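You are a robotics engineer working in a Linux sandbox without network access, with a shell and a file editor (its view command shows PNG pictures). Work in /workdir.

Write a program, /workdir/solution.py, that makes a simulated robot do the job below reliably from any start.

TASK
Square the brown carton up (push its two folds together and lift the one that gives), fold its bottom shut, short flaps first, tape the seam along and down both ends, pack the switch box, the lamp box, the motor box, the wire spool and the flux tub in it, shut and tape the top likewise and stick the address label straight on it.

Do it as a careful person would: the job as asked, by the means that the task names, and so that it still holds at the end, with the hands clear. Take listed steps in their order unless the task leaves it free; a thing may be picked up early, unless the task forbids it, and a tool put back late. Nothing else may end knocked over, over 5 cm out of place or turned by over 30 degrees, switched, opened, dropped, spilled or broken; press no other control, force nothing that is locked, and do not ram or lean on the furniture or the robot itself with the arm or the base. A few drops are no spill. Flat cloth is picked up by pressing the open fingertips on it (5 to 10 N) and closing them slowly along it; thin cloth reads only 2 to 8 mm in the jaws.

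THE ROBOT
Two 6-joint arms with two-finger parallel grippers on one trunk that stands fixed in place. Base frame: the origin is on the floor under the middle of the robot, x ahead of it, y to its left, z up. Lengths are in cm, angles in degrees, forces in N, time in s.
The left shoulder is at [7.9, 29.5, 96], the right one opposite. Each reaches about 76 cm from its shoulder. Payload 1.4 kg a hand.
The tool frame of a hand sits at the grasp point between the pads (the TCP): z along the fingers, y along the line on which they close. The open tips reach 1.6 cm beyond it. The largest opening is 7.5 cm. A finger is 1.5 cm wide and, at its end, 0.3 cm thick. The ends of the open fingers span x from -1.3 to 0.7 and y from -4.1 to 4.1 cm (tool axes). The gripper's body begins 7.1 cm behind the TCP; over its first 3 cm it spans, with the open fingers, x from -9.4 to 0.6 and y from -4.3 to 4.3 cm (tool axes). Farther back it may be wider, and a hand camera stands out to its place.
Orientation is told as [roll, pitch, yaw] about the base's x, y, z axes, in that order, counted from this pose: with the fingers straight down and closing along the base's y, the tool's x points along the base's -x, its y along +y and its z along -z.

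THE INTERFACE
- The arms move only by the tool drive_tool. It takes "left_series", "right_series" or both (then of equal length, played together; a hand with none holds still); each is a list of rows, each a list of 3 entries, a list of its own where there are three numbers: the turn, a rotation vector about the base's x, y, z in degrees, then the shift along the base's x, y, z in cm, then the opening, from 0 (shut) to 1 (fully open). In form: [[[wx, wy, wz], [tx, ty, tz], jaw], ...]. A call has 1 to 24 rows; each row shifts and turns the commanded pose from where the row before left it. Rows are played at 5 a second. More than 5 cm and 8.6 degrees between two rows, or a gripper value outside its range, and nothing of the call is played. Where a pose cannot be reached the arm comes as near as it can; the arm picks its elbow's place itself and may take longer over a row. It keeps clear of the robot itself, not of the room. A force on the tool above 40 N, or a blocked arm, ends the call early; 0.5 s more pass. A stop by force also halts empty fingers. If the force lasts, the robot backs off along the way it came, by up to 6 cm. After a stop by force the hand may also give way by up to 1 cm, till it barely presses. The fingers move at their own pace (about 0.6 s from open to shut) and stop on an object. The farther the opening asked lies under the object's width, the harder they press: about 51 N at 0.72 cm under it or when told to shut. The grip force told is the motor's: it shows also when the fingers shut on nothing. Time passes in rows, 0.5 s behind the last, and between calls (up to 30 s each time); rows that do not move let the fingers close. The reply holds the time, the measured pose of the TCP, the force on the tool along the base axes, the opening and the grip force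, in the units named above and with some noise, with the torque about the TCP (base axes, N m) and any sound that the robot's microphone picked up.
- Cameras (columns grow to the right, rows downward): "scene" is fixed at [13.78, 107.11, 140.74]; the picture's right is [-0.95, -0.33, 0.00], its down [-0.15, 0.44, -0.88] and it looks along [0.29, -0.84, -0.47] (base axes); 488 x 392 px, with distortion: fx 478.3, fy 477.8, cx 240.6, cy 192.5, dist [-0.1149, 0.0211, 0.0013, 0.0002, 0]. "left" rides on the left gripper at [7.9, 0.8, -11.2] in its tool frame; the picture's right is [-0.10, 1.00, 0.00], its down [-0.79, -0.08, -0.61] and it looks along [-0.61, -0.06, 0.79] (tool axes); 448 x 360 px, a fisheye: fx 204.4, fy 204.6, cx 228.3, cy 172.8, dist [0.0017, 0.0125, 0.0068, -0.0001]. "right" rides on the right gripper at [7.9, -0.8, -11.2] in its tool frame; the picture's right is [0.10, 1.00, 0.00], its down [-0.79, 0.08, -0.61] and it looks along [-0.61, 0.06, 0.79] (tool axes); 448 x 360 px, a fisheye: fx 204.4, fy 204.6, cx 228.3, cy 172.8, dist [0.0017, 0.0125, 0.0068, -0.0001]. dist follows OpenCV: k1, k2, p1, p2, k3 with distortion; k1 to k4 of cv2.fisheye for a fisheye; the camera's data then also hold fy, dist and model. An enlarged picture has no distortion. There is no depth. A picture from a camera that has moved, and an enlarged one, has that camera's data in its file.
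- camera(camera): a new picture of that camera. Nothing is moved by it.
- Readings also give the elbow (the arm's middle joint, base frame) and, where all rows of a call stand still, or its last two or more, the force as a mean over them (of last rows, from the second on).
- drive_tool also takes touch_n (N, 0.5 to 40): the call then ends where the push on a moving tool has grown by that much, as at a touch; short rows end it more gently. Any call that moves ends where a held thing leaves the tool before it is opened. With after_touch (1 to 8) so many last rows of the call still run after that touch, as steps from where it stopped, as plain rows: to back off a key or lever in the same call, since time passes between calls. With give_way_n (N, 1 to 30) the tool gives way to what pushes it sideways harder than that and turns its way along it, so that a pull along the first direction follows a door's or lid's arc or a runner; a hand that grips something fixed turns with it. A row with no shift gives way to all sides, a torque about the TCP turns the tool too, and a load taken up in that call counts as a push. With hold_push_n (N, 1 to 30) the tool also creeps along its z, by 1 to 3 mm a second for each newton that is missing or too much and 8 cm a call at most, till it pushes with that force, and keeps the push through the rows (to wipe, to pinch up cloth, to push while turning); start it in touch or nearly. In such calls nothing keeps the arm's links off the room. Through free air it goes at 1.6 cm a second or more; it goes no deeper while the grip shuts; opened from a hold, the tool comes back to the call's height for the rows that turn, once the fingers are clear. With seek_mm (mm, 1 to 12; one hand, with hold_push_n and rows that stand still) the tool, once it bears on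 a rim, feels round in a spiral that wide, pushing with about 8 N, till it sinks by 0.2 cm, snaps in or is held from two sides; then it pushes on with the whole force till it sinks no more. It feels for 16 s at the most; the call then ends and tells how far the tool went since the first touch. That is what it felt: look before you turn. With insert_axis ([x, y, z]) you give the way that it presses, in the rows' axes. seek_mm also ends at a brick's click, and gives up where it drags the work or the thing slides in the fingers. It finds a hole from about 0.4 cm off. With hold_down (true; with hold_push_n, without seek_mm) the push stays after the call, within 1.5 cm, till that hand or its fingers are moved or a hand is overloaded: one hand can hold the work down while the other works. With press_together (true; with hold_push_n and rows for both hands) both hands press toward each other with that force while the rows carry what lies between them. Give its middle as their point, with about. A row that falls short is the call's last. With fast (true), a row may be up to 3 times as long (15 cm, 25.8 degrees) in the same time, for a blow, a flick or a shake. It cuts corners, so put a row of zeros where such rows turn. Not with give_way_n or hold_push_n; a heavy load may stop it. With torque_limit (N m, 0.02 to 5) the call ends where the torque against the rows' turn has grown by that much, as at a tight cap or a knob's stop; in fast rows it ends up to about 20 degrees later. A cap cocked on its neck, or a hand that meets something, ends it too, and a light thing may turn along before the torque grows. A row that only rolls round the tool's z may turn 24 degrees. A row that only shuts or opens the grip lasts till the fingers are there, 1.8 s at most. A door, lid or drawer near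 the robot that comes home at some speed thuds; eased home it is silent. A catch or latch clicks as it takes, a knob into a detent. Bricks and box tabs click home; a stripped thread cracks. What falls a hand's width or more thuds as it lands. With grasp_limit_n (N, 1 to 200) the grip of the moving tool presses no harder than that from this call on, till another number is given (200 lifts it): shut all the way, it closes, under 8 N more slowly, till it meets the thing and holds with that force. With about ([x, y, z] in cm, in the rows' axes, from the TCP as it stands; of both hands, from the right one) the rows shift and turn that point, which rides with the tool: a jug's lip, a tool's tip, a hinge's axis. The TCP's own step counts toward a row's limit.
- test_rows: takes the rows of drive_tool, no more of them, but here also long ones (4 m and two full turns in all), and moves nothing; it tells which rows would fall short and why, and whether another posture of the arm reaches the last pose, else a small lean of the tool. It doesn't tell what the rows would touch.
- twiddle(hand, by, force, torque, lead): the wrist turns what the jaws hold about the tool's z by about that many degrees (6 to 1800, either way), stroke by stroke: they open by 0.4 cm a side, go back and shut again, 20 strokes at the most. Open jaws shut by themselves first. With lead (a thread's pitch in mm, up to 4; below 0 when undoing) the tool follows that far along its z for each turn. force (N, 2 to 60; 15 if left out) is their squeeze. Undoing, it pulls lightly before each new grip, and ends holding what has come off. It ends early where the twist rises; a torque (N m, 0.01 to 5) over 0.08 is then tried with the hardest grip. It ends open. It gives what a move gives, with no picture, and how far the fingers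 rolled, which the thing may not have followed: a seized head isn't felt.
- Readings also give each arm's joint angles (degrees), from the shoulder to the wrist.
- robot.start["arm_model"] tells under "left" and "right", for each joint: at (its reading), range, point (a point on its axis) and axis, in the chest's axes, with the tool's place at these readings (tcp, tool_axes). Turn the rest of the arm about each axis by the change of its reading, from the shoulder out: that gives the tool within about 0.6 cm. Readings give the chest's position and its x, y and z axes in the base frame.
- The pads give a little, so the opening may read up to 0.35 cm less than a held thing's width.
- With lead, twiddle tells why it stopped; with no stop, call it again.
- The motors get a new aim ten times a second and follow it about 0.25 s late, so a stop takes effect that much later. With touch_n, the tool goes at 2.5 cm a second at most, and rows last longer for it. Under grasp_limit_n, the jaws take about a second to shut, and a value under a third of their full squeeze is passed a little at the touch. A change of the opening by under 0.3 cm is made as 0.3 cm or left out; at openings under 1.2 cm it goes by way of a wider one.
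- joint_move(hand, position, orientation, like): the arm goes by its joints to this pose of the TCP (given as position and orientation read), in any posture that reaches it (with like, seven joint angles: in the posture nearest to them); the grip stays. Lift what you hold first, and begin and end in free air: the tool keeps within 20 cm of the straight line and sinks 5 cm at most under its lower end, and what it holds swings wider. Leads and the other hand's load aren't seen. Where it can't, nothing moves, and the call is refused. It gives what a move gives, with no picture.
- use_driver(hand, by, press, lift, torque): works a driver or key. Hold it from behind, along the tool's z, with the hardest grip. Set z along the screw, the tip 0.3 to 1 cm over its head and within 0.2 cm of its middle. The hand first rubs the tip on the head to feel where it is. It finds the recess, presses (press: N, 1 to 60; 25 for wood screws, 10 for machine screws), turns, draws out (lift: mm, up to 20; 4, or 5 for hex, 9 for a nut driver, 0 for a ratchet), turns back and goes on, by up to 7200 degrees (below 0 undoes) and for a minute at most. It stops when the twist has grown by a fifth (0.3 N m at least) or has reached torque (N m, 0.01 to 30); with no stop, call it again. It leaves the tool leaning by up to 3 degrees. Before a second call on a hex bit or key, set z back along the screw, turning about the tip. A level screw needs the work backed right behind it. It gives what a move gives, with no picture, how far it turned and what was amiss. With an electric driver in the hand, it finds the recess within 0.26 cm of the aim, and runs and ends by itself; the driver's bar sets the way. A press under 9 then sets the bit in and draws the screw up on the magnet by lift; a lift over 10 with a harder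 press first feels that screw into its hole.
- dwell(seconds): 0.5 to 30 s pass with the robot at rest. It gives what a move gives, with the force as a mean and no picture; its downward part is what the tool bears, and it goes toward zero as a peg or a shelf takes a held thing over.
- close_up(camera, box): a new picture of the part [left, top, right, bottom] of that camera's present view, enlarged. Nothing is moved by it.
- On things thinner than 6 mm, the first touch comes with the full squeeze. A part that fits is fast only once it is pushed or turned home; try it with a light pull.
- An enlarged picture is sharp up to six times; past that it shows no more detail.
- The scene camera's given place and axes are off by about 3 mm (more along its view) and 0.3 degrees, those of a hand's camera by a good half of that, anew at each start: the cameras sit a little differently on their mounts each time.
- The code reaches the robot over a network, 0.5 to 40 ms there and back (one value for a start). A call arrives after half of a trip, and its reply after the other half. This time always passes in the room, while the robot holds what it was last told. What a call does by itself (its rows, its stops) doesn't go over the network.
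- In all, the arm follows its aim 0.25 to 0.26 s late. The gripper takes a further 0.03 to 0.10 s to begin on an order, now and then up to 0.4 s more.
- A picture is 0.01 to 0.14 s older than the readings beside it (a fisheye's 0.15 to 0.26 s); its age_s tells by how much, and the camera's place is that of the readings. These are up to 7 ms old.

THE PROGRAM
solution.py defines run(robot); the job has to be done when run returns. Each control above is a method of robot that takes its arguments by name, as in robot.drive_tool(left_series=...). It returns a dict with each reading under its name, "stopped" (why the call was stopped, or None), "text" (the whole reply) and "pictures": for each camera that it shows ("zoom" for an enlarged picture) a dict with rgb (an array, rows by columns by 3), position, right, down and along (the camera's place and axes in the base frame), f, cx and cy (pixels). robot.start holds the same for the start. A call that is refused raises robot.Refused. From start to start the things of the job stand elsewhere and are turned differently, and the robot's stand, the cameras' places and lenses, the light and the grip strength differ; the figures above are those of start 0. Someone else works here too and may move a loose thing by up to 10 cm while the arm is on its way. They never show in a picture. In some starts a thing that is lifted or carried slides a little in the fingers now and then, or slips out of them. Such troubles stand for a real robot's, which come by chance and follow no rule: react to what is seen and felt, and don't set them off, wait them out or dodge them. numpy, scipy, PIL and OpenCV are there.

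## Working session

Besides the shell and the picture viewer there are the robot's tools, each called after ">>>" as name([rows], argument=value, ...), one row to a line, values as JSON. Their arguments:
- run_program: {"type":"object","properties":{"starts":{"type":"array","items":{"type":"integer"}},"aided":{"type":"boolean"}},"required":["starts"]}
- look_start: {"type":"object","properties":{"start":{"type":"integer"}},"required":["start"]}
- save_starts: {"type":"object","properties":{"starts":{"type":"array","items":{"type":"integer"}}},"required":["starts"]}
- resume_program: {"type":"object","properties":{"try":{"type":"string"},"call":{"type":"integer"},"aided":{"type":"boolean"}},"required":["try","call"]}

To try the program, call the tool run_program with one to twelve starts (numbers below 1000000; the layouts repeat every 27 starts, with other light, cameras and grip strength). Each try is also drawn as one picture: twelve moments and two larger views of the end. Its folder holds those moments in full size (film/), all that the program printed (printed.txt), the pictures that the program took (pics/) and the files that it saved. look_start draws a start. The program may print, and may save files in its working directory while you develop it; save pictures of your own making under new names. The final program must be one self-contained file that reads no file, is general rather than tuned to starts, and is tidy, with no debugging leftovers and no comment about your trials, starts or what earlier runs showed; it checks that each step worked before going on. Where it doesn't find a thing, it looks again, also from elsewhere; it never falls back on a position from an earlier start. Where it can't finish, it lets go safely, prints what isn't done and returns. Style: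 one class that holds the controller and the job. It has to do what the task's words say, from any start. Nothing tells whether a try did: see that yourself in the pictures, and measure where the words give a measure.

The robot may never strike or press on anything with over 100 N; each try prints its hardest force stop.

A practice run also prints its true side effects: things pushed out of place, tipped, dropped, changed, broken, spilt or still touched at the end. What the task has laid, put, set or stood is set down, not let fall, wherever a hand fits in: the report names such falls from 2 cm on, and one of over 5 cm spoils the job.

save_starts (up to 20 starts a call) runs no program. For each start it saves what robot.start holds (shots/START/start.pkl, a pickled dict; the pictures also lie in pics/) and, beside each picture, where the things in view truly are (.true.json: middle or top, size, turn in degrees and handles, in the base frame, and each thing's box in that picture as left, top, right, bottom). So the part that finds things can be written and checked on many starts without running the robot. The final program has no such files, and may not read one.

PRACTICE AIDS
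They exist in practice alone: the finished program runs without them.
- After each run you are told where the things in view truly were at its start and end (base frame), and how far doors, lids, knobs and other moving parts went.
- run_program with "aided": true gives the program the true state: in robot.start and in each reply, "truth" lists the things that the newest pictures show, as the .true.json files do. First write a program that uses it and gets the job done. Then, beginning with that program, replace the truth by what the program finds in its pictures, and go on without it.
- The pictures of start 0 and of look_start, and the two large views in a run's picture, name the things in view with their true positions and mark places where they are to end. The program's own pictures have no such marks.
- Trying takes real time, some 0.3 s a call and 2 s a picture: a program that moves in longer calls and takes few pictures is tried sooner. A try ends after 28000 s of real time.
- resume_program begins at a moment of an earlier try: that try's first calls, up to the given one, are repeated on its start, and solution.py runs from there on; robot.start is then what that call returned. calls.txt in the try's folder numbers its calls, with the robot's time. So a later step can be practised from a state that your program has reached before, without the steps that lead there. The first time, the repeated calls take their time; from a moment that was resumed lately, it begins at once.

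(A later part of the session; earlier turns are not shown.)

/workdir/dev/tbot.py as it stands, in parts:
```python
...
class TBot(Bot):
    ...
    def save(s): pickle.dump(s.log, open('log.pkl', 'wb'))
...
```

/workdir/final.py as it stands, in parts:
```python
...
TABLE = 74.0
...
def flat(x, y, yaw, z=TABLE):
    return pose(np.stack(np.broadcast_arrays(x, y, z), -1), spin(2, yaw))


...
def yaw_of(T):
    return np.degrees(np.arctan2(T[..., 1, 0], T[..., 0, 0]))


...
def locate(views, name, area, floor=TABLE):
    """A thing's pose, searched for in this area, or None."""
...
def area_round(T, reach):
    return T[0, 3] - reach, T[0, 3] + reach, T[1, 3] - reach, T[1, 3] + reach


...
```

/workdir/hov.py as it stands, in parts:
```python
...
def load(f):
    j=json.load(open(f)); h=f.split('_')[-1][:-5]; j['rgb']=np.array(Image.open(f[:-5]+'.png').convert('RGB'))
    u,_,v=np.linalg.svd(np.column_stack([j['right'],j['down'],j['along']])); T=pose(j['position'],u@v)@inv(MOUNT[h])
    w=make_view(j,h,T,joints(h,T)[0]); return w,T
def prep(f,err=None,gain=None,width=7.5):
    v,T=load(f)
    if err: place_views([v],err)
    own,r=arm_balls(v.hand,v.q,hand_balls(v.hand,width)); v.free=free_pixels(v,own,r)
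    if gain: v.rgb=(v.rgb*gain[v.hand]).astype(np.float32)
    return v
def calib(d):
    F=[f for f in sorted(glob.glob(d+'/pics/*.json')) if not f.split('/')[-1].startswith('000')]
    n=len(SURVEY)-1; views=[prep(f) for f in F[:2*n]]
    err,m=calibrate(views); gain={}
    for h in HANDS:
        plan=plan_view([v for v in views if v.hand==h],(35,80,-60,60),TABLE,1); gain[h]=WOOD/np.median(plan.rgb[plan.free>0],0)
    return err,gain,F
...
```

>>> resume_program(try="runs/125_start16479", call=423)

```text
start 16479: the program ran to its end; ended at 830 s after 8 calls; force stops 0; side effects: none; picture: runs/127_start16479/film.png
truly, at the start (base frame, cm): brown carton middle [52.2, 11.1, 74.2], turned -93.0 degrees; switch box middle [54.5, 35.5, 75.6], turned -87.0 degrees; brown carton inside top [47.2, 11.3, 81.8], turned -93.0 degrees; lamp box middle [63.0, 39.3, 75.7], turned 2.0 degrees; motor box middle [62.5, 31.7, 76.1], turned -3.0 degrees; wire spool middle [47.0, 39.5, 75.8], turned 90.0 degrees; flux tub middle [47.2, 31.5, 76.3], turned -90.0 degrees; address label middle [54.4, -43.1, 81.5], turned -57.0 degrees; brown carton back bottom flap middle [42.1, -3.4, 75.1], turned to 0.0 degrees (shut 90.0, open 0.0); brown carton right bottom flap middle [42.3, -6.5, 74.4], turned to -0.0 degrees (shut 90.0, open 0.0); brown carton front bottom flap middle [42.8, 11.5, 74.2], turned to 0.0 degrees (shut 90.0, open 0.0); brown carton left bottom flap middle [43.4, 14.5, 74.8], turned to 0.0 degrees (shut 90.0, open 0.0); brown carton back wall middle [51.4, -3.9, 75.1], turned to 178.0 degrees (shut 90.0, open 0.0); brown carton left wall middle [52.3, 14.1, 74.8], turned to 2.0 degrees (shut 90.0, open 0.0); brown carton back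 top flap middle [60.8, -4.4, 75.1], turned to 0.0 degrees (shut 90.0, open 0.0); blue tape gun middle [54.9, -21.8, 76.9], turned -3.0 degrees
truly, at the end (base frame, cm): brown carton middle [48.0, 6.9, 79.7], turned -35.0 degrees; switch box middle [54.5, 35.5, 75.6], turned -87.0 degrees; lamp box middle [63.0, 39.3, 75.7], turned 2.0 degrees; motor box middle [62.5, 31.7, 76.1], turned -3.0 degrees; address label middle [54.4, -43.1, 81.5], turned -57.0 degrees; order tray middle [55.0, 35.5, 74.6], turned -90.0 degrees; brown carton front top flap middle [48.1, 7.1, 89.1], turned to -3.4 degrees (shut 90.0, open 0.0); blue tape gun middle [40.3, -41.8, 76.9], turned -83.0 degrees; brown carton left top flap middle [33.0, 7.9, 87.9], turned to -39.6 degrees (shut 90.0, open 0.0); brown carton left wall middle [35.1, 6.5, 79.7], turned to 87.4 degrees (shut 90.0, open 0.0); orange t-shirt middle [68.9, 59.7, 77.1], its own corners (two of the hem, then the upper outer ends) [[72.1, 60.8, 74.9], [69.5, 61.5, 74.1], [63.1, 68.3, 74.1], [71.6, 49.7, 74.2]], the middle of its top edge [64.5, 58.0, 74.2], 21% lying open; label feeder middle [57.6, -41.0, 77.7], turned -57.0 degrees; brown carton right wall middle [52.6, -5.7, 79.7], turned to 87.4 degrees (shut 90.0, open 0.0); brown carton right top flap middle [54.7, -7.0, 87.8], turned to -40.6 degrees (shut 90.0, open 0.0); carton leaflet middle [86.9, 12.2, 87.3], turned -71.0 degrees; brown carton back top flap middle [39.8, -6.0, 89.1], turned to 0.9 degrees (shut 90.0, open 0.0)
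truly, parts that move: brown carton back bottom flap turns from 90 (shut) to 0 (open) degrees: 0 at the start, 0 to 0 on the way, 0 at the end; brown carton right bottom flap turns from 90 (shut) to 0 (open) degrees: -0 at the start, -0 to -0 on the way, -0 at the end; brown carton front bottom flap turns from 90 (shut) to 0 (open) degrees: 0 at the start, 0 to 0 on the way, 0 at the end; brown carton left bottom flap turns from 90 (shut) to 0 (open) degrees: 0 at the start, 0 to 0 on the way, 0 at the end; brown carton back wall turns from 90 (shut) to 0 (open) degrees: 178 at the start, 178 to 178 on the way, 178 at the end; brown carton left wall turns from 90 (shut) to 0 (open) degrees: 2 at the start, 2 to 87.4 on the way, 87.4 at the end; brown carton back top flap turns from 90 (shut) to 0 (open) degrees: 0 at the start, 0 to 0.9 on the way, 0.9 at the end; brown carton front top flap turns from 90 (shut) to 0 (open) degrees: -3.4 at the start, -3.4 to -3.4 on the way, -3.4 at the end
[ 54.11  35.15 100.69] [-0.0415 -0.3408 -0.9392] 0.19
[53.96, 30.86, 87.8] [1.8, 17.5, -89.6]
[ 54.23  35.11 100.96] [-0.0321 -0.3426 -0.9389] 0.205
[53.96, 30.86, 87.81] [1.9, 17.5, -89.6]
[ 54.23  35.11 100.97] [-0.0319 -0.3427 -0.9389] 0.187
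[53.97, 30.86, 87.81] [1.9, 17.5, -89.6]
[ 54.24  35.11 100.97] [-0.0317 -0.3427 -0.9389] 0.192
[53.97, 30.86, 87.82] [1.9, 17.5, -89.6]
```

```bash
cd /workdir && cp final.py solution.py; export OMP_NUM_THREADS=1 OPENBLAS_NUM_THREADS=1; python - <<'E'
from hov import *
err,gain,F=calib('runs/125_start16479'); last=flat(54.5,35.5,-87,TABLE+.4)
for f in sorted(glob.glob('runs/127*/pics/4[7-9]*_left.json')):
    v=prep(f,err,gain,5.4); T=locate([v],'switch box',area_round(last,8),TABLE+.4); print(f[-14:],None if T is None else np.round([*T[:3,3],yaw_of(T)],2))
E
```

```text
/472_left.json [ 56.49  35.66  74.62 -86.95]
/474_left.json [ 54.64  35.74  74.32 -87.21]
/476_left.json [ 54.65  35.73  74.28 -87.21]
/478_left.json [ 54.65  35.73  74.31 -87.03]
```

```bash
cd /workdir && grep -n "self.see(" solution.py; sed -n '/    def push_folds/,/    def stand_up/p' solution.py; for s in 15397 17560; do awk '$2<330' runs/125_start$s/calls.txt | awk '$4!="drive_tool"{printf "%s:%s:%s ", $1,$2,substr($4,1,3)} END{print ""}'; done
```

```text
1083:            if swung_grasp(self.see(hand), self.tool(hand), self.grasp) is not None:
1155:        return self.see(hand)
1172:        T = locate([self.see(hand)], name, area_round(last, norm(THINGS[name].lines[:, :2]).max() + 3), last[2, 3])
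1200:                views.append(self.see(hand))
1274:        view, T = self.see('right'), self.tool('right')
1725:        S, views = rim(self.box), [self.see('left')]
    def push_folds(self):
        """Pushes the two folds together, lifts the one that gives and bends it past square, since it springs back."""
        K = flat(*place_of(self.places['flat carton']))
        yaw, along = yaw_of(K) + 90, K[:3, 0]
        tips = {'left': TIP - .15 * Y, 'right': TIP + .9 * Y}
        fold_x = {'left': -18, 'right': 18}

        def stance(hand, angle):
            if hand == 'left':
                return rpy(-np.interp(angle, [60, 90, 112], [26, 34, 51]), 0, yaw)
            return rpy(22 + .3 * min(angle, 90) - .3 * max(angle - 118, 0), -.15 * min(angle, 90), yaw)

        def beside(hand, out, z):
            return tip_pose(app(K, [fold_x[hand] - SIDE[hand] * out, 0, z]), stance(hand, 0), tips[hand])

        for hand, jaw in zip(HANDS, (0, .2)):
            self.travel(hand, beside(hand, 1.4, 4), jaw)
        self.drive({hand: beside(hand, 1.4, -.8) for hand in HANDS}, .8, 2)
        clear = {hand: self.tip(hand, tips[hand])[2] - TABLE + .3 for hand in HANDS}
        self.drive({hand: [beside(hand, out, clear[hand]) for out in (1.4, -1)] for hand in HANDS}, .6, 1)
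        found = {hand: self.tip(hand, tips[hand]) for hand in HANDS}
        if abs(norm(found['left'] - found['right']) - 36.3) > 1.2:
            self.drive({hand: [beside(hand, 1.4, .3), beside(hand, 1.4, 5)] for hand in HANDS})
            return False

        def folds(angle):
            a = np.radians(angle)
            return {'left': found['left'], 'right': found['right'] + 15 * (Z * np.sin(a) - along * (1 - np.cos(a)))}

        def pressing(hand, angle, force):
            p = folds(angle)[hand]
            return loaded(hand, tip_pose(p, stance(hand, angle), tips[hand]), (force, p))

        for force, angle in ((8, 0), (20, 0), (20, 6), (20, 10), (18, 15), (16, 22), (14, 30), (11, 45), (9, 60), (7, 75), (5, 90), (4, 102), (5, 112)):
            push = force * unit(folds(angle)['left'] + .3 * Z - folds(angle)['right'])
            self.drive({'left': pressing('left', angle, -push * [1, 1, 0] - Z * (3 + .1 * force)), 'right': pressing('right', angle, push - 2 * Z * (angle == 0))}, .8)
            if angle < 70 and norm(self.tip('left') - self.tip('right')) < norm(folds(angle)['left'] - folds(angle)['right']) - 3.5:
                self.drive({hand: shifted(self.tool(hand), 3 * Z - 4 * SIDE[hand] * along) for hand in HANDS})
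                return False
        self.drive({'left': [tip_pose(self.tip('left') - out * along + up * Z, stance('left', angle))
                             for out, up, angle in ((4, 3, 108), (9, 8, 90), (12, 15, 65))]})
        self.drive({'right': [pressing('right', angle, -5 * Z) for angle in (118, 128, 136, 142)]}, 1.2)
        self.call('dwell', seconds=15)
        self.drive({'right': [pressing('right', angle, 0 * Z) for angle in (135, 120, 105, 95)]}, 1.2)
        self.nudge('right', 7 * along + 3 * Z)
        self.box = carton(*app(K, [-7.3, -5.6, 0])[:2], yaw_of(K), -2, lying=True)
        return True

    def square_up(self):
        for _ in range(3):
            self.box = None
            self.slide_flat()
            if self.push_folds():
                self.measure_carton(doubt=2)
                del self.places['flat carton']
                return
        raise RuntimeError('the carton does not open')

    def stand_up(self):
4:8.6:cam 6:11.9:cam 8:13.9:cam 10:15.8:cam 12:17.8:cam 14:20.7:cam 16:24.3:cam 18:27.2:cam 20:30.0:cam 22:31.9:cam 24:34.1:cam 26:36.6:cam 28:38.6:cam 30:41.1:cam 33:45.8:cam 35:49.2:cam 37:51.1:cam 39:53.1:cam 41:55.0:cam 43:58.0:cam 45:61.5:cam 47:64.5:cam 49:67.3:cam 51:69.2:cam 53:71.4:cam 55:73.9:cam 57:75.9:cam 59:78.4:cam 62:114.8:cam 65:122.7:cam 70:129.1:cam 72:131.1:cam 74:132.7:cam 76:134.4:cam 78:136.0:cam 80:137.5:cam 82:138.9:cam 88:151.9:cam 102:177.3:cam 112:199.8:cam 123:221.2:cam 132:241.2:cam 142:259.7:cam 149:274.9:dwe 150:275.6:joi 153:279.4:dwe 154:280.2:joi 161:293.6:cam 172:317.8:cam 
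4:8.8:cam 6:12.2:cam 8:14.2:cam 10:16.2:cam 12:18.2:cam 14:21.1:cam 16:24.7:cam 18:27.7:cam 20:30.5:cam 22:32.5:cam 24:34.6:cam 26:37.2:cam 28:39.2:cam 30:41.8:cam 33:46.5:cam 35:49.9:cam 37:51.9:cam 39:53.9:cam 41:55.9:cam 43:58.9:cam 45:62.5:cam 47:65.6:cam 49:68.3:cam 51:70.3:cam 53:72.5:cam 55:75.1:cam 57:77.0:cam 59:79.6:cam 62:115.0:cam 65:123.5:cam 69:129.1:cam 71:131.7:joi 72:132.7:dwe 73:133.4:joi 76:137.3:dwe 77:138.0:joi 83:149.0:cam 86:156.3:cam 92:163.2:cam 94:165.1:cam 96:166.7:cam 98:168.3:cam 100:169.7:cam 106:180.8:cam 119:212.1:cam 139:262.3:dwe 143:269.2:cam 145:273.7:cam 157:301.9:cam 160:309.1:cam 164:323.0:joi 166:324.5:joi 168:325.9:joi 
```

```bash
cd /workdir && sed -n '/    def slide_flat/,/    def push_folds/p' solution.py; awk '$2>150 && $2<380' runs/125_start15397/calls.txt | awk '{printf "%s:%s:%s ", $1,$2,substr($4,1,3)} END{print ""}'; python - <<'E'
from PIL import Image,ImageDraw
import json,glob
F=[f for f in sorted(glob.glob('runs/125_start15397/pics/*.png'))][38:50]
M=Image.new('RGB',(336*4,270*3))
for i,f in enumerate(F):
    im=Image.open(f).convert('RGB').resize((336,270),Image.LANCZOS); ImageDraw.Draw(im).text((3,3),f.split('/')[-1]+str([round(v,1) for v in json.load(open(f[:-4]+'.json'))['position']]),fill='yellow'); M.paste(im,(336*(i%4),270*(i//4)))
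M.save('m3.png')
E
```

```text
    def slide_flat(self):
        """Draws the flat carton with two fingertips to where both folds can be reached."""
        for attempt in range(6):
            self.retire('right')
            start = place_of(self.find('flat carton', 'left'))
            way = slide_way(start, self.flat_spot, THINGS['flat carton'].blocks, self.fixed + self.things('flat carton'))
            if (np.abs(way[0] - way[-1]) < np.array([2, 1.2, 5]) * (1 + attempt / 3)).all():
                return
            way = way[np.abs(way[:, 2] - way[0, 2]) < 55]
            T = flat(*way.T)
            middle = T[len(T) // 2]
            points = {hand: app(T, app(inv(middle), middle[:3, 3] + [-2, 9 * SIDE[hand], .7])) for hand in HANDS}
            axes = {hand: self.upright_fingers(hand, points[hand][::4]) for hand in HANDS}
            for hand in HANDS:
                self.travel(hand, tip_pose(points[hand][0] + 4 * Z, axes[hand]), 0)

            def contact(hand, s):
                return tip_pose([np.interp(s, range(len(way)), p) for p in points[hand].T], axes[hand]), np.eye(3)

            count = int(max(norm(np.diff(p, axis=0)).sum() for p in points.values()) / 3) + 2
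            self.lead(contact, [0, 0, *np.linspace(0, len(way) - 1, count)[1:], len(way) - 1], -7 * Z, [-6, -6, -7], [6, 6, -7])
            self.drive({hand: shifted(self.tool(hand), 5 * Z) for hand in HANDS})
            self.places['flat carton'] = T[-1]
        raise RuntimeError('the flat carton does not slide')

    def push_folds(self):
87:151.9:dri 88:151.9:cam 89:156.9:dri 90:159.8:dri 91:161.9:dri 92:163.5:dri 93:165.4:dri 94:166.9:dri 95:168.2:dri 96:169.6:dri 97:170.7:dri 98:171.8:dri 99:173.0:dri 100:175.5:dri 101:177.3:dri 102:177.3:cam 103:182.7:dri 104:185.1:dri 105:187.4:dri 106:189.7:dri 107:191.0:dri 108:193.2:dri 109:194.1:dri 110:196.4:dri 111:199.8:dri 112:199.8:cam 113:204.9:dri 114:207.7:dri 115:210.0:dri 116:211.5:dri 117:213.2:dri 118:214.6:dri 119:215.7:dri 120:216.8:dri 121:219.3:dri 122:221.2:dri 123:221.2:cam 124:226.5:dri 125:228.8:dri 126:231.1:dri 127:233.5:dri 128:234.8:dri 129:235.7:dri 130:238.0:dri 131:241.2:dri 132:241.2:cam 133:244.9:dri 134:247.6:dri 135:250.0:dri 136:251.3:dri 137:252.8:dri 138:254.1:dri 139:255.3:dri 140:257.9:dri 141:259.7:dri 142:259.7:cam 143:264.7:dri 144:267.0:dri 145:269.4:dri 146:271.7:dri 147:273.0:dri 148:273.9:dri 149:274.9:dwe 150:275.6:joi 151:277.1:dri 152:278.4:dri 153:279.4:dwe 154:280.2:joi 155:281.7:dri 156:283.0:dri 157:286.4:dri 158:288.5:dri 159:289.6:dri 160:293.6:dri 161:293.6:cam 162:299.8:dri 163:302.6:dri 164:304.9:dri 165:306.2:dri 166:307.9:dri 167:309.2:dri 168:310.8:dri 169:311.9:dri 170:314.4:dri 171:317.8:dri 172:317.8:cam 173:323.1:dri 174:325.4:dri 175:327.7:dri 176:330.1:dri 177:331.4:dri 178:333.5:dri 179:334.6:dri 180:335.5:dri 181:336.4:dri 182:337.3:dri 183:338.2:dri 184:339.5:dri 185:340.8:dri 186:342.1:dri 187:343.4:dri 188:344.7:dri 189:346.1:dri 190:348.2:dri 191:350.6:dri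 192:366.1:dwe 193:369.6:dri 194:370.9:dri 195:373.0:dri 196:373.0:cam 197:378.5:dri 198:379.2:dri 199:379.2:cam 
```

View /workdir/m3.png

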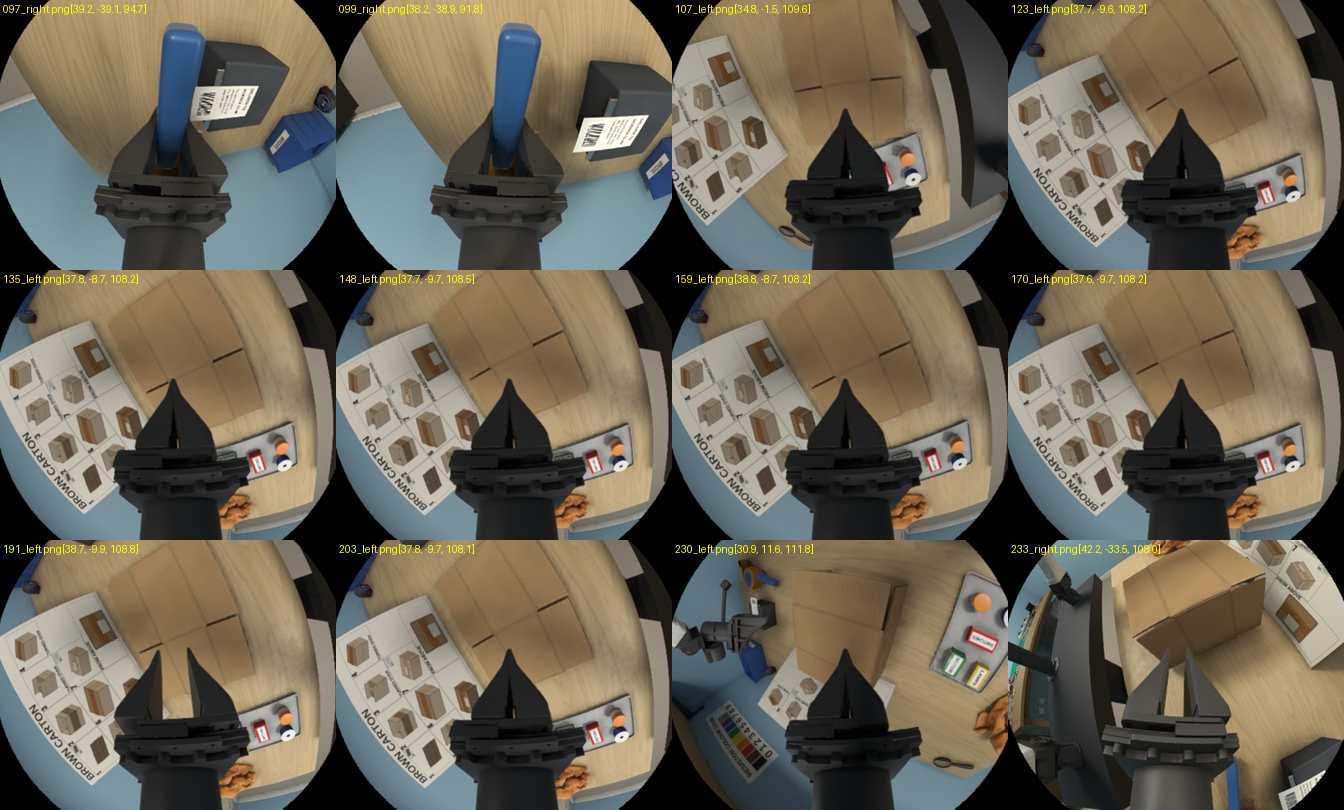

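```bash
cd /workdir && cat > solution.py <<'E'
def run(robot):
    s = robot.start
    for h in ('left', 'right'):
        print(h, s[h + '_position'], s[h + '_orientation'], s[h + '_contact_force'])
    for h in ('left', 'right'):
        robot.close_up(camera=h, box=[150, 80, 310, 210])
    robot.camera(camera='scene')
E
```

```text
(no output)
```

>>> resume_program(try="runs/125_start15397", call=127)

```text
start 15397: the program ran to its end; ended at 234 s after 3 calls; force stops 0; side effects: parcel right is still touched; parcel left is still touched; picture: runs/128_start15397/film.png
truly, at the start (base frame, cm): brown carton middle [39.2, 3.6, 74.2], turned -106.0 degrees; switch box middle [38.2, 25.8, 75.6], turned -87.0 degrees; brown carton inside top [34.4, 5.0, 81.8], turned -106.0 degrees; lamp box middle [46.7, 29.6, 75.7], turned 2.0 degrees; motor box middle [46.2, 22.0, 76.1], turned -3.0 degrees; wire spool middle [30.7, 29.9, 75.8], turned 90.0 degrees; flux tub middle [30.9, 21.9, 76.3], turned -90.0 degrees; address label middle [48.1, -51.5, 81.5], turned -92.0 degrees; brown carton back bottom flap middle [25.9, -8.1, 75.1], turned to 0.0 degrees (shut 90.0, open 0.0); brown carton back wall middle [34.9, -10.8, 75.1], turned to 178.0 degrees (shut 90.0, open 0.0); order tray middle [38.7, 25.8, 74.6], turned -90.0 degrees; brown carton front bottom flap middle [30.2, 6.2, 74.2], turned to 0.0 degrees (shut 90.0, open 0.0); brown carton left bottom flap middle [31.4, 9.0, 74.8], turned to 0.0 degrees (shut 90.0, open 0.0); brown carton left wall middle [40.0, 6.5, 74.8], turned to 2.0 degrees (shut 90.0, open 0.0); brown carton back top flap middle [43.9, -13.4, 75.1], turned to 0.0 degrees (shut 90.0, open 0.0); brown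 carton front top flap middle [48.2, 0.9, 74.2], turned to 0.0 degrees (shut 90.0, open 0.0)
truly, at the end (base frame, cm): brown carton middle [46.8, -5.7, 74.2], turned -91.0 degrees; switch box middle [38.2, 25.8, 75.6], turned -87.0 degrees; brown carton inside top [41.8, -5.6, 81.8], turned -91.0 degrees; lamp box middle [46.7, 29.6, 75.7], turned 2.0 degrees; motor box middle [46.2, 22.0, 76.1], turned -3.0 degrees; wire spool middle [30.7, 29.9, 75.8], turned 90.0 degrees; flux tub middle [30.9, 21.9, 76.3], turned -90.0 degrees; address label middle [48.1, -51.5, 81.5], turned -92.0 degrees; brown carton left wall middle [46.8, -2.7, 74.8], turned to 2.0 degrees (shut 90.0, open 0.0); brown carton right wall middle [46.5, -23.7, 74.4], turned to 2.0 degrees (shut 90.0, open 0.0); brown carton back wall middle [46.5, -20.7, 75.1], turned to 178.0 degrees (shut 90.0, open 0.0); brown carton left top flap middle [55.8, -2.8, 74.8], turned to 0.0 degrees (shut 90.0, open 0.0); brown carton left bottom flap middle [37.8, -2.6, 74.8], turned to 0.0 degrees (shut 90.0, open 0.0); brown carton right bottom flap middle [37.5, -23.6, 74.4], turned to 0.1 degrees (shut 90.0, open 0.0); brown carton right top flap middle [55.5, -23.8, 74.4], turned to -0.0 degrees (shut 90.0, open 0.0); brown carton front top flap middle [56.1, -5.8, 74.2], turned to 0.0 degrees (shut 90.0, open 0.0)
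truly, parts that move: brown carton back bottom flap turns from 90 (shut) to 0 (open) degrees: 0 at the start, 0 to 0 on the way, 0 at the end; brown carton back wall turns from 90 (shut) to 0 (open) degrees: 178 at the start, 178 to 178 on the way, 178 at the end; brown carton front bottom flap turns from 90 (shut) to 0 (open) degrees: 0 at the start, 0 to 0.1 on the way, 0.1 at the end; brown carton left bottom flap turns from 90 (shut) to 0 (open) degrees: 0 at the start, 0 to 0 on the way, 0 at the end; brown carton left wall turns from 90 (shut) to 0 (open) degrees: 2 at the start, 2 to 2 on the way, 2 at the end; brown carton back top flap turns from 90 (shut) to 0 (open) degrees: 0 at the start, 0 to 0 on the way, 0 at the end; brown carton front top flap turns from 90 (shut) to 0 (open) degrees: 0 at the start, 0 to 0 on the way, 0 at the end; brown carton left top flap turns from 90 (shut) to 0 (open) degrees: 0 at the start, 0 to 0 on the way, 0 at the end
left [46.93, 5.12, 76.08] [-24.6, 0.5, 0.8] [-1.2, 2.7, 0.7]
right [46.16, -32.54, 76.14] [23.6, 0.6, -2.3] [2.6, -2.9, -0.1]
```

>>> resume_program(try="runs/125_start15397", call=129)

```text
start 15397: the program ran to its end; ended at 236 s after 3 calls; force stops 0; side effects: none; picture: runs/129_start15397/film.png
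truly, at the start (base frame, cm): brown carton middle [39.2, 3.6, 74.2], turned -106.0 degrees; switch box middle [38.2, 25.8, 75.6], turned -87.0 degrees; brown carton inside top [34.4, 5.0, 81.8], turned -106.0 degrees; lamp box middle [46.7, 29.6, 75.7], turned 2.0 degrees; motor box middle [46.2, 22.0, 76.1], turned -3.0 degrees; wire spool middle [30.7, 29.9, 75.8], turned 90.0 degrees; flux tub middle [30.9, 21.9, 76.3], turned -90.0 degrees; address label middle [48.1, -51.5, 81.5], turned -92.0 degrees; brown carton back bottom flap middle [25.9, -8.1, 75.1], turned to 0.0 degrees (shut 90.0, open 0.0); brown carton back wall middle [34.9, -10.8, 75.1], turned to 178.0 degrees (shut 90.0, open 0.0); order tray middle [38.7, 25.8, 74.6], turned -90.0 degrees; brown carton front bottom flap middle [30.2, 6.2, 74.2], turned to 0.0 degrees (shut 90.0, open 0.0); brown carton left bottom flap middle [31.4, 9.0, 74.8], turned to 0.0 degrees (shut 90.0, open 0.0); brown carton left wall middle [40.0, 6.5, 74.8], turned to 2.0 degrees (shut 90.0, open 0.0); brown carton back top flap middle [43.9, -13.4, 75.1], turned to 0.0 degrees (shut 90.0, open 0.0); brown carton front top flap middle [48.2, 0.9, 74.2], turned to 0.0 degrees (shut 90.0, open 0.0)
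truly, at the end (base frame, cm): brown carton middle [46.6, -2.1, 74.2], turned -92.0 degrees; switch box middle [38.2, 25.8, 75.6], turned -87.0 degrees; brown carton inside top [41.7, -2.0, 81.8], turned -92.0 degrees; lamp box middle [46.7, 29.6, 75.7], turned 2.0 degrees; motor box middle [46.2, 22.0, 76.1], turned -3.0 degrees; wire spool middle [30.7, 29.9, 75.8], turned 90.0 degrees; flux tub middle [30.9, 21.9, 76.3], turned -90.0 degrees; address label middle [48.1, -51.5, 81.5], turned -92.0 degrees; brown carton left wall middle [46.7, 0.9, 74.8], turned to 2.0 degrees (shut 90.0, open 0.0); brown carton left bottom flap middle [37.7, 1.2, 74.8], turned to -0.0 degrees (shut 90.0, open 0.0); brown carton left top flap middle [55.7, 0.6, 74.8], turned to 0.0 degrees (shut 90.0, open 0.0); brown carton front bottom flap middle [37.3, -1.8, 74.2], turned to 0.4 degrees (shut 90.0, open 0.0); brown carton right wall middle [46.1, -20.1, 74.4], turned to 2.0 degrees (shut 90.0, open 0.0); brown carton front top flap middle [56.0, -2.4, 74.2], turned to 0.2 degrees (shut 90.0, open 0.0); brown carton right bottom flap middle [37.1, -19.8, 74.4], turned to 0.1 degrees (shut 90.0, open 0.0); brown carton back wall middle [46.2, -17.1, 75.1], turned to 178.0 degrees (shut 90.0, open 0.0)
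truly, parts that move: brown carton back bottom flap turns from 90 (shut) to 0 (open) degrees: 0 at the start, 0 to 0 on the way, 0 at the end; brown carton back wall turns from 90 (shut) to 0 (open) degrees: 178 at the start, 178 to 178 on the way, 178 at the end; brown carton front bottom flap turns from 90 (shut) to 0 (open) degrees: 0 at the start, 0 to 0.4 on the way, 0.4 at the end; brown carton left bottom flap turns from 90 (shut) to 0 (open) degrees: 0 at the start, 0 to 0 on the way, -0 at the end; brown carton left wall turns from 90 (shut) to 0 (open) degrees: 2 at the start, 2 to 2 on the way, 2 at the end; brown carton back top flap turns from 90 (shut) to 0 (open) degrees: 0 at the start, 0 to 0 on the way, 0 at the end; brown carton front top flap turns from 90 (shut) to 0 (open) degrees: 0 at the start, 0 to 0.2 on the way, 0.2 at the end; brown carton right wall turns from 90 (shut) to 0 (open) degrees: 2 at the start, 2 to 2 on the way, 2 at the end
left [46.35, 6.15, 79.31] [-29.6, 0.2, -1.6] [8.1, -1.5, -2.4]
right [45.49, -33.11, 79.24] [30.6, 2.6, -1.4] [0.2, 0.7, -1.1]
```

```bash
cd /workdir && cp final.py solution.py; python - <<'E'
from PIL import Image,ImageDraw
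import json,glob
M=Image.new('RGB',(448*3,360*2))
for r,d in enumerate(['runs/128_start15397','runs/129_start15397']):
    F=sorted(glob.glob(d+'/pics/*.png'))[-3:]; print(F)
    for i,f in enumerate(F):
        im=Image.open(f).convert('RGB').resize((448,360),Image.LANCZOS); ImageDraw.Draw(im).text((3,3),f,fill='yellow'); M.paste(im,(448*i,360*r))
M.save('m3.png')
E
```

```text
['runs/128_start15397/pics/155_zoom.png', 'runs/128_start15397/pics/156_zoom.png', 'runs/128_start15397/pics/157_scene.png']
['runs/129_start15397/pics/158_zoom.png', 'runs/129_start15397/pics/159_zoom.png', 'runs/129_start15397/pics/160_scene.png']
```

View /workdir/m3.png

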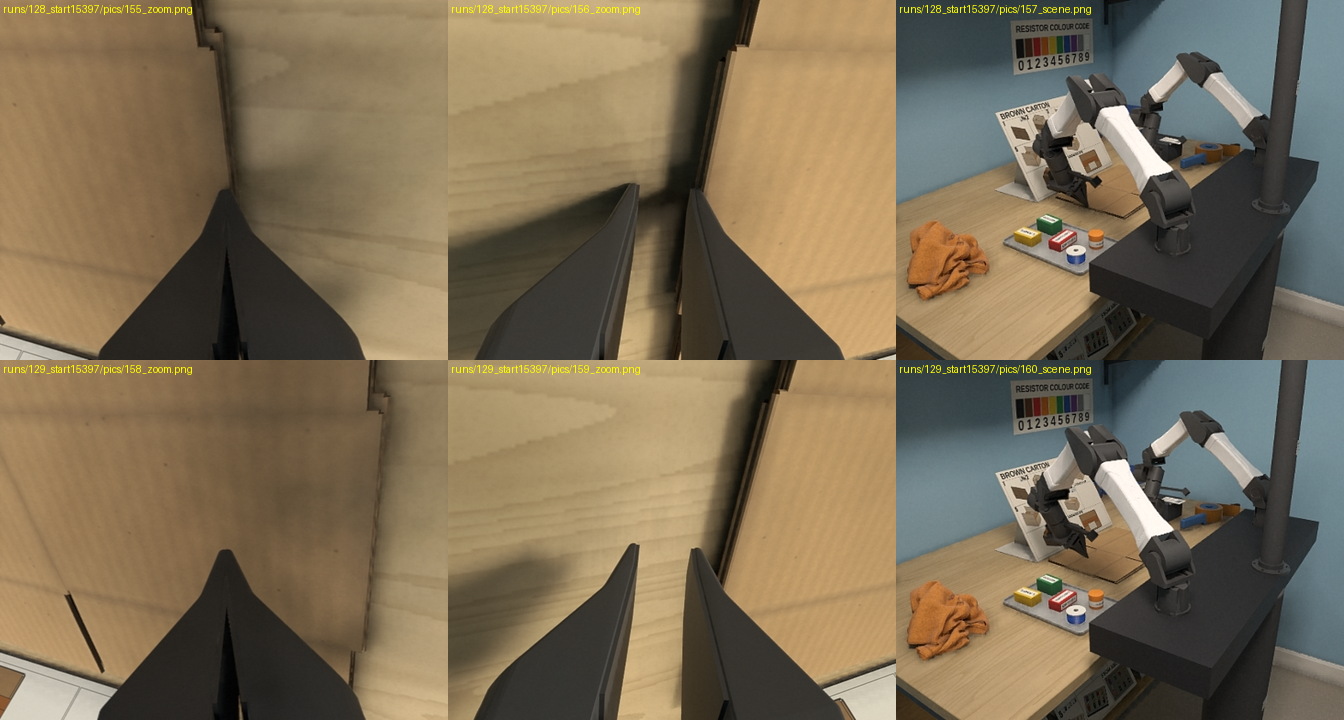

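```bash
cd /workdir && cat stub.py; sed -n 1,200p src/devrun.py | cut -c1-220; cat ed.py | head -30; sed -n '/    def work/,$p' final.py
```

```text
import sys; sys.path.insert(0,'/workdir/src')
from devrun import *
def run(robot): Dev(robot).go()
import sys; sys.path.insert(0,'/workdir/src')
from lib import *
import lib, traceback
DEV=dict(truth_carton=False, upto=99, hooks=None)
class Dev(Packer):
    def __init__(s,robot):
        Packer.__init__(s,robot); s.n=0; s.truth={}; s.fresh={}; s.views=[]; s.stage=0; s.cpu=time.process_time(); s.t0=time.time()
        s.startno=int(re.findall(r'start(\d+)',os.getcwd())[-1]); s.logf=open('log.txt','w'); s.quiet=False
        s.note_truth(robot.start)
        if s.now['time_s']>0:
            fs=sorted(glob.glob('/workdir/runs/*_start%d/state_*.pkl'%s.startno),key=os.path.getmtime)[::-1]; best=None
            for f in fs:
                d=pickle.load(open(f,'rb')); c=abs(d['t']-s.now['time_s'])+sum(norm((d['at'][h]-s.read(h))[:3,3]) for h in HANDS)
                if best is None or c<best[0]-1e-6: best=(c,f,d)
            s.log('resume',best[:2]); s.__dict__.update(best[2]['state'])
            if s.stage>2: s.places.pop('flat carton',0)
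            if s.stage==1: s.share_out_bench(); s.log('  spots',s.flat_spot,s.spot,place_of(s.gun_spot))
    def log(s,*a): print('#%d t%.0f'%(s.n,s.now['time_s']),*a,file=s.logf,flush=True)
    def note_truth(s,r):
        if r.get('truth'): s.fresh={t['name']:t for t in r['truth']}; s.truth.update(s.fresh)
    def call(s,control,**kw):
        s.flush(); r=Packer.call(s,control,**kw); s.n+=1; s.note_truth(r)
        s.rips=getattr(s,'rips','')[-30:]+('r' if 'rip' in s.sounds() else '.')
        extra=[l[:150] for l in r['text'].split('\n') if ('heard' in l.lower() and re.sub('rip|heard|[ ,:]','',l)) or 'out of reach' in l]
        if r['stopped'] or extra and 'snap' not in extra[0] or control=='joint_move': s.log('  !',sys._getframe(1).f_code.co_name,s.where(),r['stopped'],*extra)
        return r
    def flush(s):
        for d in DEBUG[getattr(s,'flushed',1):]:
            if d[0] in('tape','held label','carton','folds'): s.log('  dbg',*[np.round(x,2) if not isinstance(x,str) else x for x in d])
        s.flushed=len(DEBUG)
    def check_gun(s):
        g0=s.grasp; Packer.check_gun(s); D=s.grasp@inv(g0); g=s.fresh.get('blue tape gun'); G=s.tool('right')@inv(s.grasp)
        s.log('  seat',('/'+s.where()).split('/')[-2],'lean %.0f'%lean_of(s.grasp),s.grasp[:3,3].round(1),'true axis',(G[:3,:3].T@(g['centre']-G[:3,3])).round(1) if g else '')
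    def in_carton(s,name):
        n=s.n; r=Packer.in_carton(s,name); t=s.truth.get(name)
        s.log('  in carton',name,r,s.n-n,'%.2f'%DEBUG[-1][1],np.round(DEBUG[-1][2],2),(app(inv(rim(s.box)),t['centre']).round(1),t['tilt']) if t else ''); return r
    def let_go(s):
        s.log('TROUBLE',traceback.format_exc()[-420:].replace('\n',' | ')); Packer.let_go(s)
    def where(s):
        return '/'.join(f.name for f in traceback.extract_stack() if f.filename.endswith('g_job.py') and f.name not in('play','drive','call','<lambda>','swing'))
    def true_box(s):
        t={k.replace('brown carton','').strip():v for k,v in s.fresh.items() if k.startswith('brown carton')}
        w=[180-v['now'] if 'back' in k else v['now'] for k,v in t.items() if k.endswith('wall')]; th=np.radians(w[0] if w else getattr(s,'shear',90)); s.shear=np.degrees(th)
        v=np.array([np.cos(th),-np.sin(th),0])*7.5; mid={'front':-v+Y*.17,'back':v-Y*.17,'left':-X*10.67,'right':X*10.67}; A=[];B=[]
        for k,p in t.items():
            w=k.split()
            if k=='': A.append(mid['front']); B.append(p['centre'])
            elif k.endswith('wall'): A.append(mid[w[0]]); B.append(p['centre'])
            elif k.endswith('flap'): A.append(mid[w[0]]+Z*(5.6 if w[0] in('front','back') else 5.2)*(1 if w[1]=='top' else -1)); B.append(p['pivot'])
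        if len(A)<3: return None
        A=np.array(A);B=np.array(B);Rr=Rotation.align_vectors(B-B.mean(0),A-A.mean(0))[0].as_matrix(); C=pose(B.mean(0)-Rr@A.mean(0),Rr)
        S0=rim(s.box) if s.box else flat(0,0,-90)@turn(0,90); lying=abs(C[2,2])<.7; want=S0[:3,2] if s.box and s.box.lying==lying else Z if not lying else -S0[:3,1]
        e=np.sign(C[:3,2]@want); x=C[:3,0]*np.sign(C[:3,0]@S0[:3,0]); z=e*C[:3,2]; S=pose(C[:3,3]+5.6*z,np.column_stack([x,np.cross(z,x),z])); fl=[0]*4; sk=0
        for k,m in mid.items():
            l=app(inv(S)@C,m); i=(L if l[0]<0 else R) if k in('left','right') else (N if l[1]<0 else F); fl[i]=s.truth.get('brown carton %s %s flap'%(k,'top' if e>0 else 'bottom'),{}).get('now',0)
            if i==F: sk=np.degrees(np.arctan2(l[0],l[1]))
        b=carton(*S[:2,3],yaw_of(S),sk,fl,s.box.depth if s.box else OPEN_DEPTH,lying); b.tilt=norm(rvec(inv(rim(b))@S)); b.dz=S[2,3]-rim(b)[2,3]; return b
    def see(s,hand):
        v=Packer.see(s,hand)
        if s.stage:
            w=SimpleNamespace(**v.__dict__); w.rgb=np.clip(v.rgb/1.3,0,255).astype(np.uint8)
            s.views.append(dict(view=w,where=s.where(),stage=s.stage,n=s.n,truth=dict(s.fresh),box=pickle.loads(pickle.dumps(s.box)),true_box=s.true_box() if s.box else None,tool={h:s.tool(h) for h in HANDS},grasp=s.gras
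        return v
    def measure_carton(s,*a,**k):
        exp=s.box.numbers.copy(); r=Packer.measure_carton(s,*a,**k); b=s.true_box(); e='sc %.2f ev %.0f/%.0f'%DEBUG[-1][1:4]; s.flushed=len(DEBUG)
        if b is None: s.log('  carton',exp.round(1),'->',s.box.numbers.round(1),e); return r
        s.log('  carton',b.numbers.round().astype(int),'tilt %.0f dz %.1f'%(b.tilt,b.dz) if b.tilt>2.5 or abs(b.dz)>.4 else '','off',(s.box.numbers-b.numbers)[:4].round(1),(s.box.numbers-b.numbers)[4:].round().astype(int
        if DEV['truth_carton']: s.box=b
        return r
    def find(s,name,hand):
        n=s.n; T=Packer.find(s,name,hand)
        try: E=inv(true_pose(s.truth,name))@T; e='off %s %.1f'%(E[:3,3].round(1),wrap(yaw_of(E),180))
        except KeyError: e=''
        s.log('  found',name,place_of(T).round(1),e,'%.2f'%DEBUG[-1][1]); return T
    def plan_peel(s):
        r=Packer.plan_peel(s); s.log('  peel',r[1:]); return r
    def still_there(s,name,hand):
        k=len(DEBUG); r=Packer.still_there(s,name,hand)
        if not r: s.log('  NOT still there',name,DEBUG[k:k+1])
        return r
    def travel(s,hand,T,jaw=None):
        t=time.process_time()
        try: return Packer.travel(s,hand,T,jaw)
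        except RuntimeError:
            q,m=s.reach(hand,T); s.log('  travel failed',hand,T[:3,3],q.round(),'margin %.0f'%m,'gaps',clearance(hand,np.array([s.posture(hand),q]),s.balls(hand),s.room(),s.arm(OTHER[hand]))); raise
        finally:
            if time.process_time()-t>3: s.log('  slow travel',s.where(),'%.0fs'%(time.process_time()-t))
    def drive(s,ways,*a,**k):
        for h,w in ways.items():
            q,m=s.reach(h,np.reshape(w,(-1,4,4)))
            if m.min()<0: s.log('  beyond reach',h,s.where(),'%.0f'%m.min(),q[m.argmin()].round())
        r=Packer.drive(s,ways,*a,**k)
        if DEV['hooks']: DEV['hooks'](s,ways)
        return r
    def roll(s,S,way):
        s.rips=''; r=Packer.roll(s,S,way); b=s.true_box(); g=s.fresh.get('blue tape gun')
        s.log('  roll',way[-1],s.rips,s.sounds(),r.round(1),'box',(b.numbers-s.box.numbers)[:3].round(1) if b else '','gun off',(S[:3,:3].T@(g['centre']-(s.tool('right')@inv(s.grasp))[:3,3])).round(1) if g else ''); retu
    def dump(s):
        keep={k:v for k,v in s.__dict__.items() if k not in('robot','now','views','logf','n','cpu','t0','startno','flushed')}
        pickle.dump(dict(state=keep,t=s.now['time_s'],at={h:s.read(h) for h in HANDS}),open('state_%02d.pkl'%s.stage,'wb'))
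        pickle.dump(s.views,open('views.pkl','wb'))
    def go(s):
        steps=s.steps(); text=''
        try:
            while s.stage<min(len(steps),DEV['upto']):
                text,step=steps[s.stage]; s.log('==',s.stage,text,'real %.0f cpu %.0f'%(time.time()-s.t0,time.process_time()-s.cpu))
                if not s.attempt(text,step): raise RuntimeError('gave up')
                s.stage+=1; s.flush()
                if s.stage==1: s.log('  spots',s.flat_spot,s.spot,place_of(s.gun_spot),'edge',s.edge)
                s.dump()
            s.log('== done','real %.0f cpu %.0f'%(time.time()-s.t0,time.process_time()-s.cpu)); print('done')
        except Exception as e:
            s.log('FAILED',text,traceback.format_exc()[-700:]); print('FAILED',s.stage,repr(e)[:100]); pickle.dump(s.views,open('views.pkl','wb'))

def trace(*names):
    def hook(s,ways):
        w=s.where()
        if not any(n in w for n in names): return
        c=s.fresh.get('brown carton',{}); a=[180-v['now'] if 'back' in k else v['now'] for k,v in s.fresh.items() if k.endswith('wall')]
        s.log('   ',w.split('/')[-1],'wall %.0f'%(a[0] if a else -1),(s.true_box() or s.box).numbers.round(0) if s.box else np.round(c.get('centre',[]),1),*['%s %s lag %s F %s'%(h[0],s.tip(h).round(1),(s.tip(h)-app(np.re
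    DEV['hooks']=hook

def trace_tape(zoom=None,zbox=[250,60,440,215],when=lambda p:True):
    ims=[]
    def hook(s,ways):
        if not s.where().endswith('roll'): return
        b=s.true_box() or s.box; S=rim(b); G=inv(S)@s.tool('right')@inv(s.grasp); g=s.fresh.get('blue tape gun'); snd=re.findall(r'heard: (.*)',s.now['text'])
        W=inv(rim(s.box))@np.reshape(ways['right'],(-1,4,4))[-1]@inv(s.grasp); true=''
        if not when(app(G,ROLLER)): return
        if g:
            c=app(inv(S),g['centre']); v=c-app(inv(S),g['handles'][0]); l=np.degrees(np.arctan2(v[0],-v[2])-np.arctan2(1.72,9.38)); side=np.degrees(np.arcsin(v[1]/norm(v)))
            true='TRUE %s lean %.0f side %.0f tilt %s'%((c+spin(1,-l)@np.column_stack([-Z,X,-Y])@ROLLER).round(1),l,side,g['tilt'])
        s.log('    aim',app(W,ROLLER).round(1),'read',app(G,ROLLER).round(1),'%.0f'%np.degrees(np.arctan2(G[0,0],-G[2,0])),true,'F',(S[:3,:3].T@s.now['right_contact_force']).round(),'box',(b.numbers-s.box.numbers)[:3].ro
        if zoom and zoom(app(G,ROLLER)):
            ims.append([s.robot.camera(camera=k)['pictures'][k]['rgb'] for k in HANDS]+[s.robot.close_up(camera='scene',box=zbox)['pictures']['zoom']['rgb']]); pickle.dump(ims,open('tape.pkl','wb'))
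    DEV['hooks']=hook
def sub(f,*pairs):
    f='/workdir/src/'+f; s=open(f).read()
    for a,b in zip(pairs[::2],pairs[1::2]):
        assert s.count(a)==1,(s.count(a),a); s=s.replace(a,b)
    open(f,'w').write(s)
def cut(f,start,end,new):
    f='/workdir/src/'+f; s=open(f).read(); assert s.count(start)==1,(s.count(start),start); i=s.index(start); j=s.index(end,i+1) if end else len(s); open(f,'w').write(s[:i]+new+s[j:])
    def work(self):
        steps = self.steps()
        while steps and self.attempt(*steps[0]):
            steps.pop(0)
        print('Not done: %s.' % ', '.join(text for text, _ in steps) if steps else 'The carton is packed, taped and labelled.')


def run(robot):
    Packer(robot).work()
```

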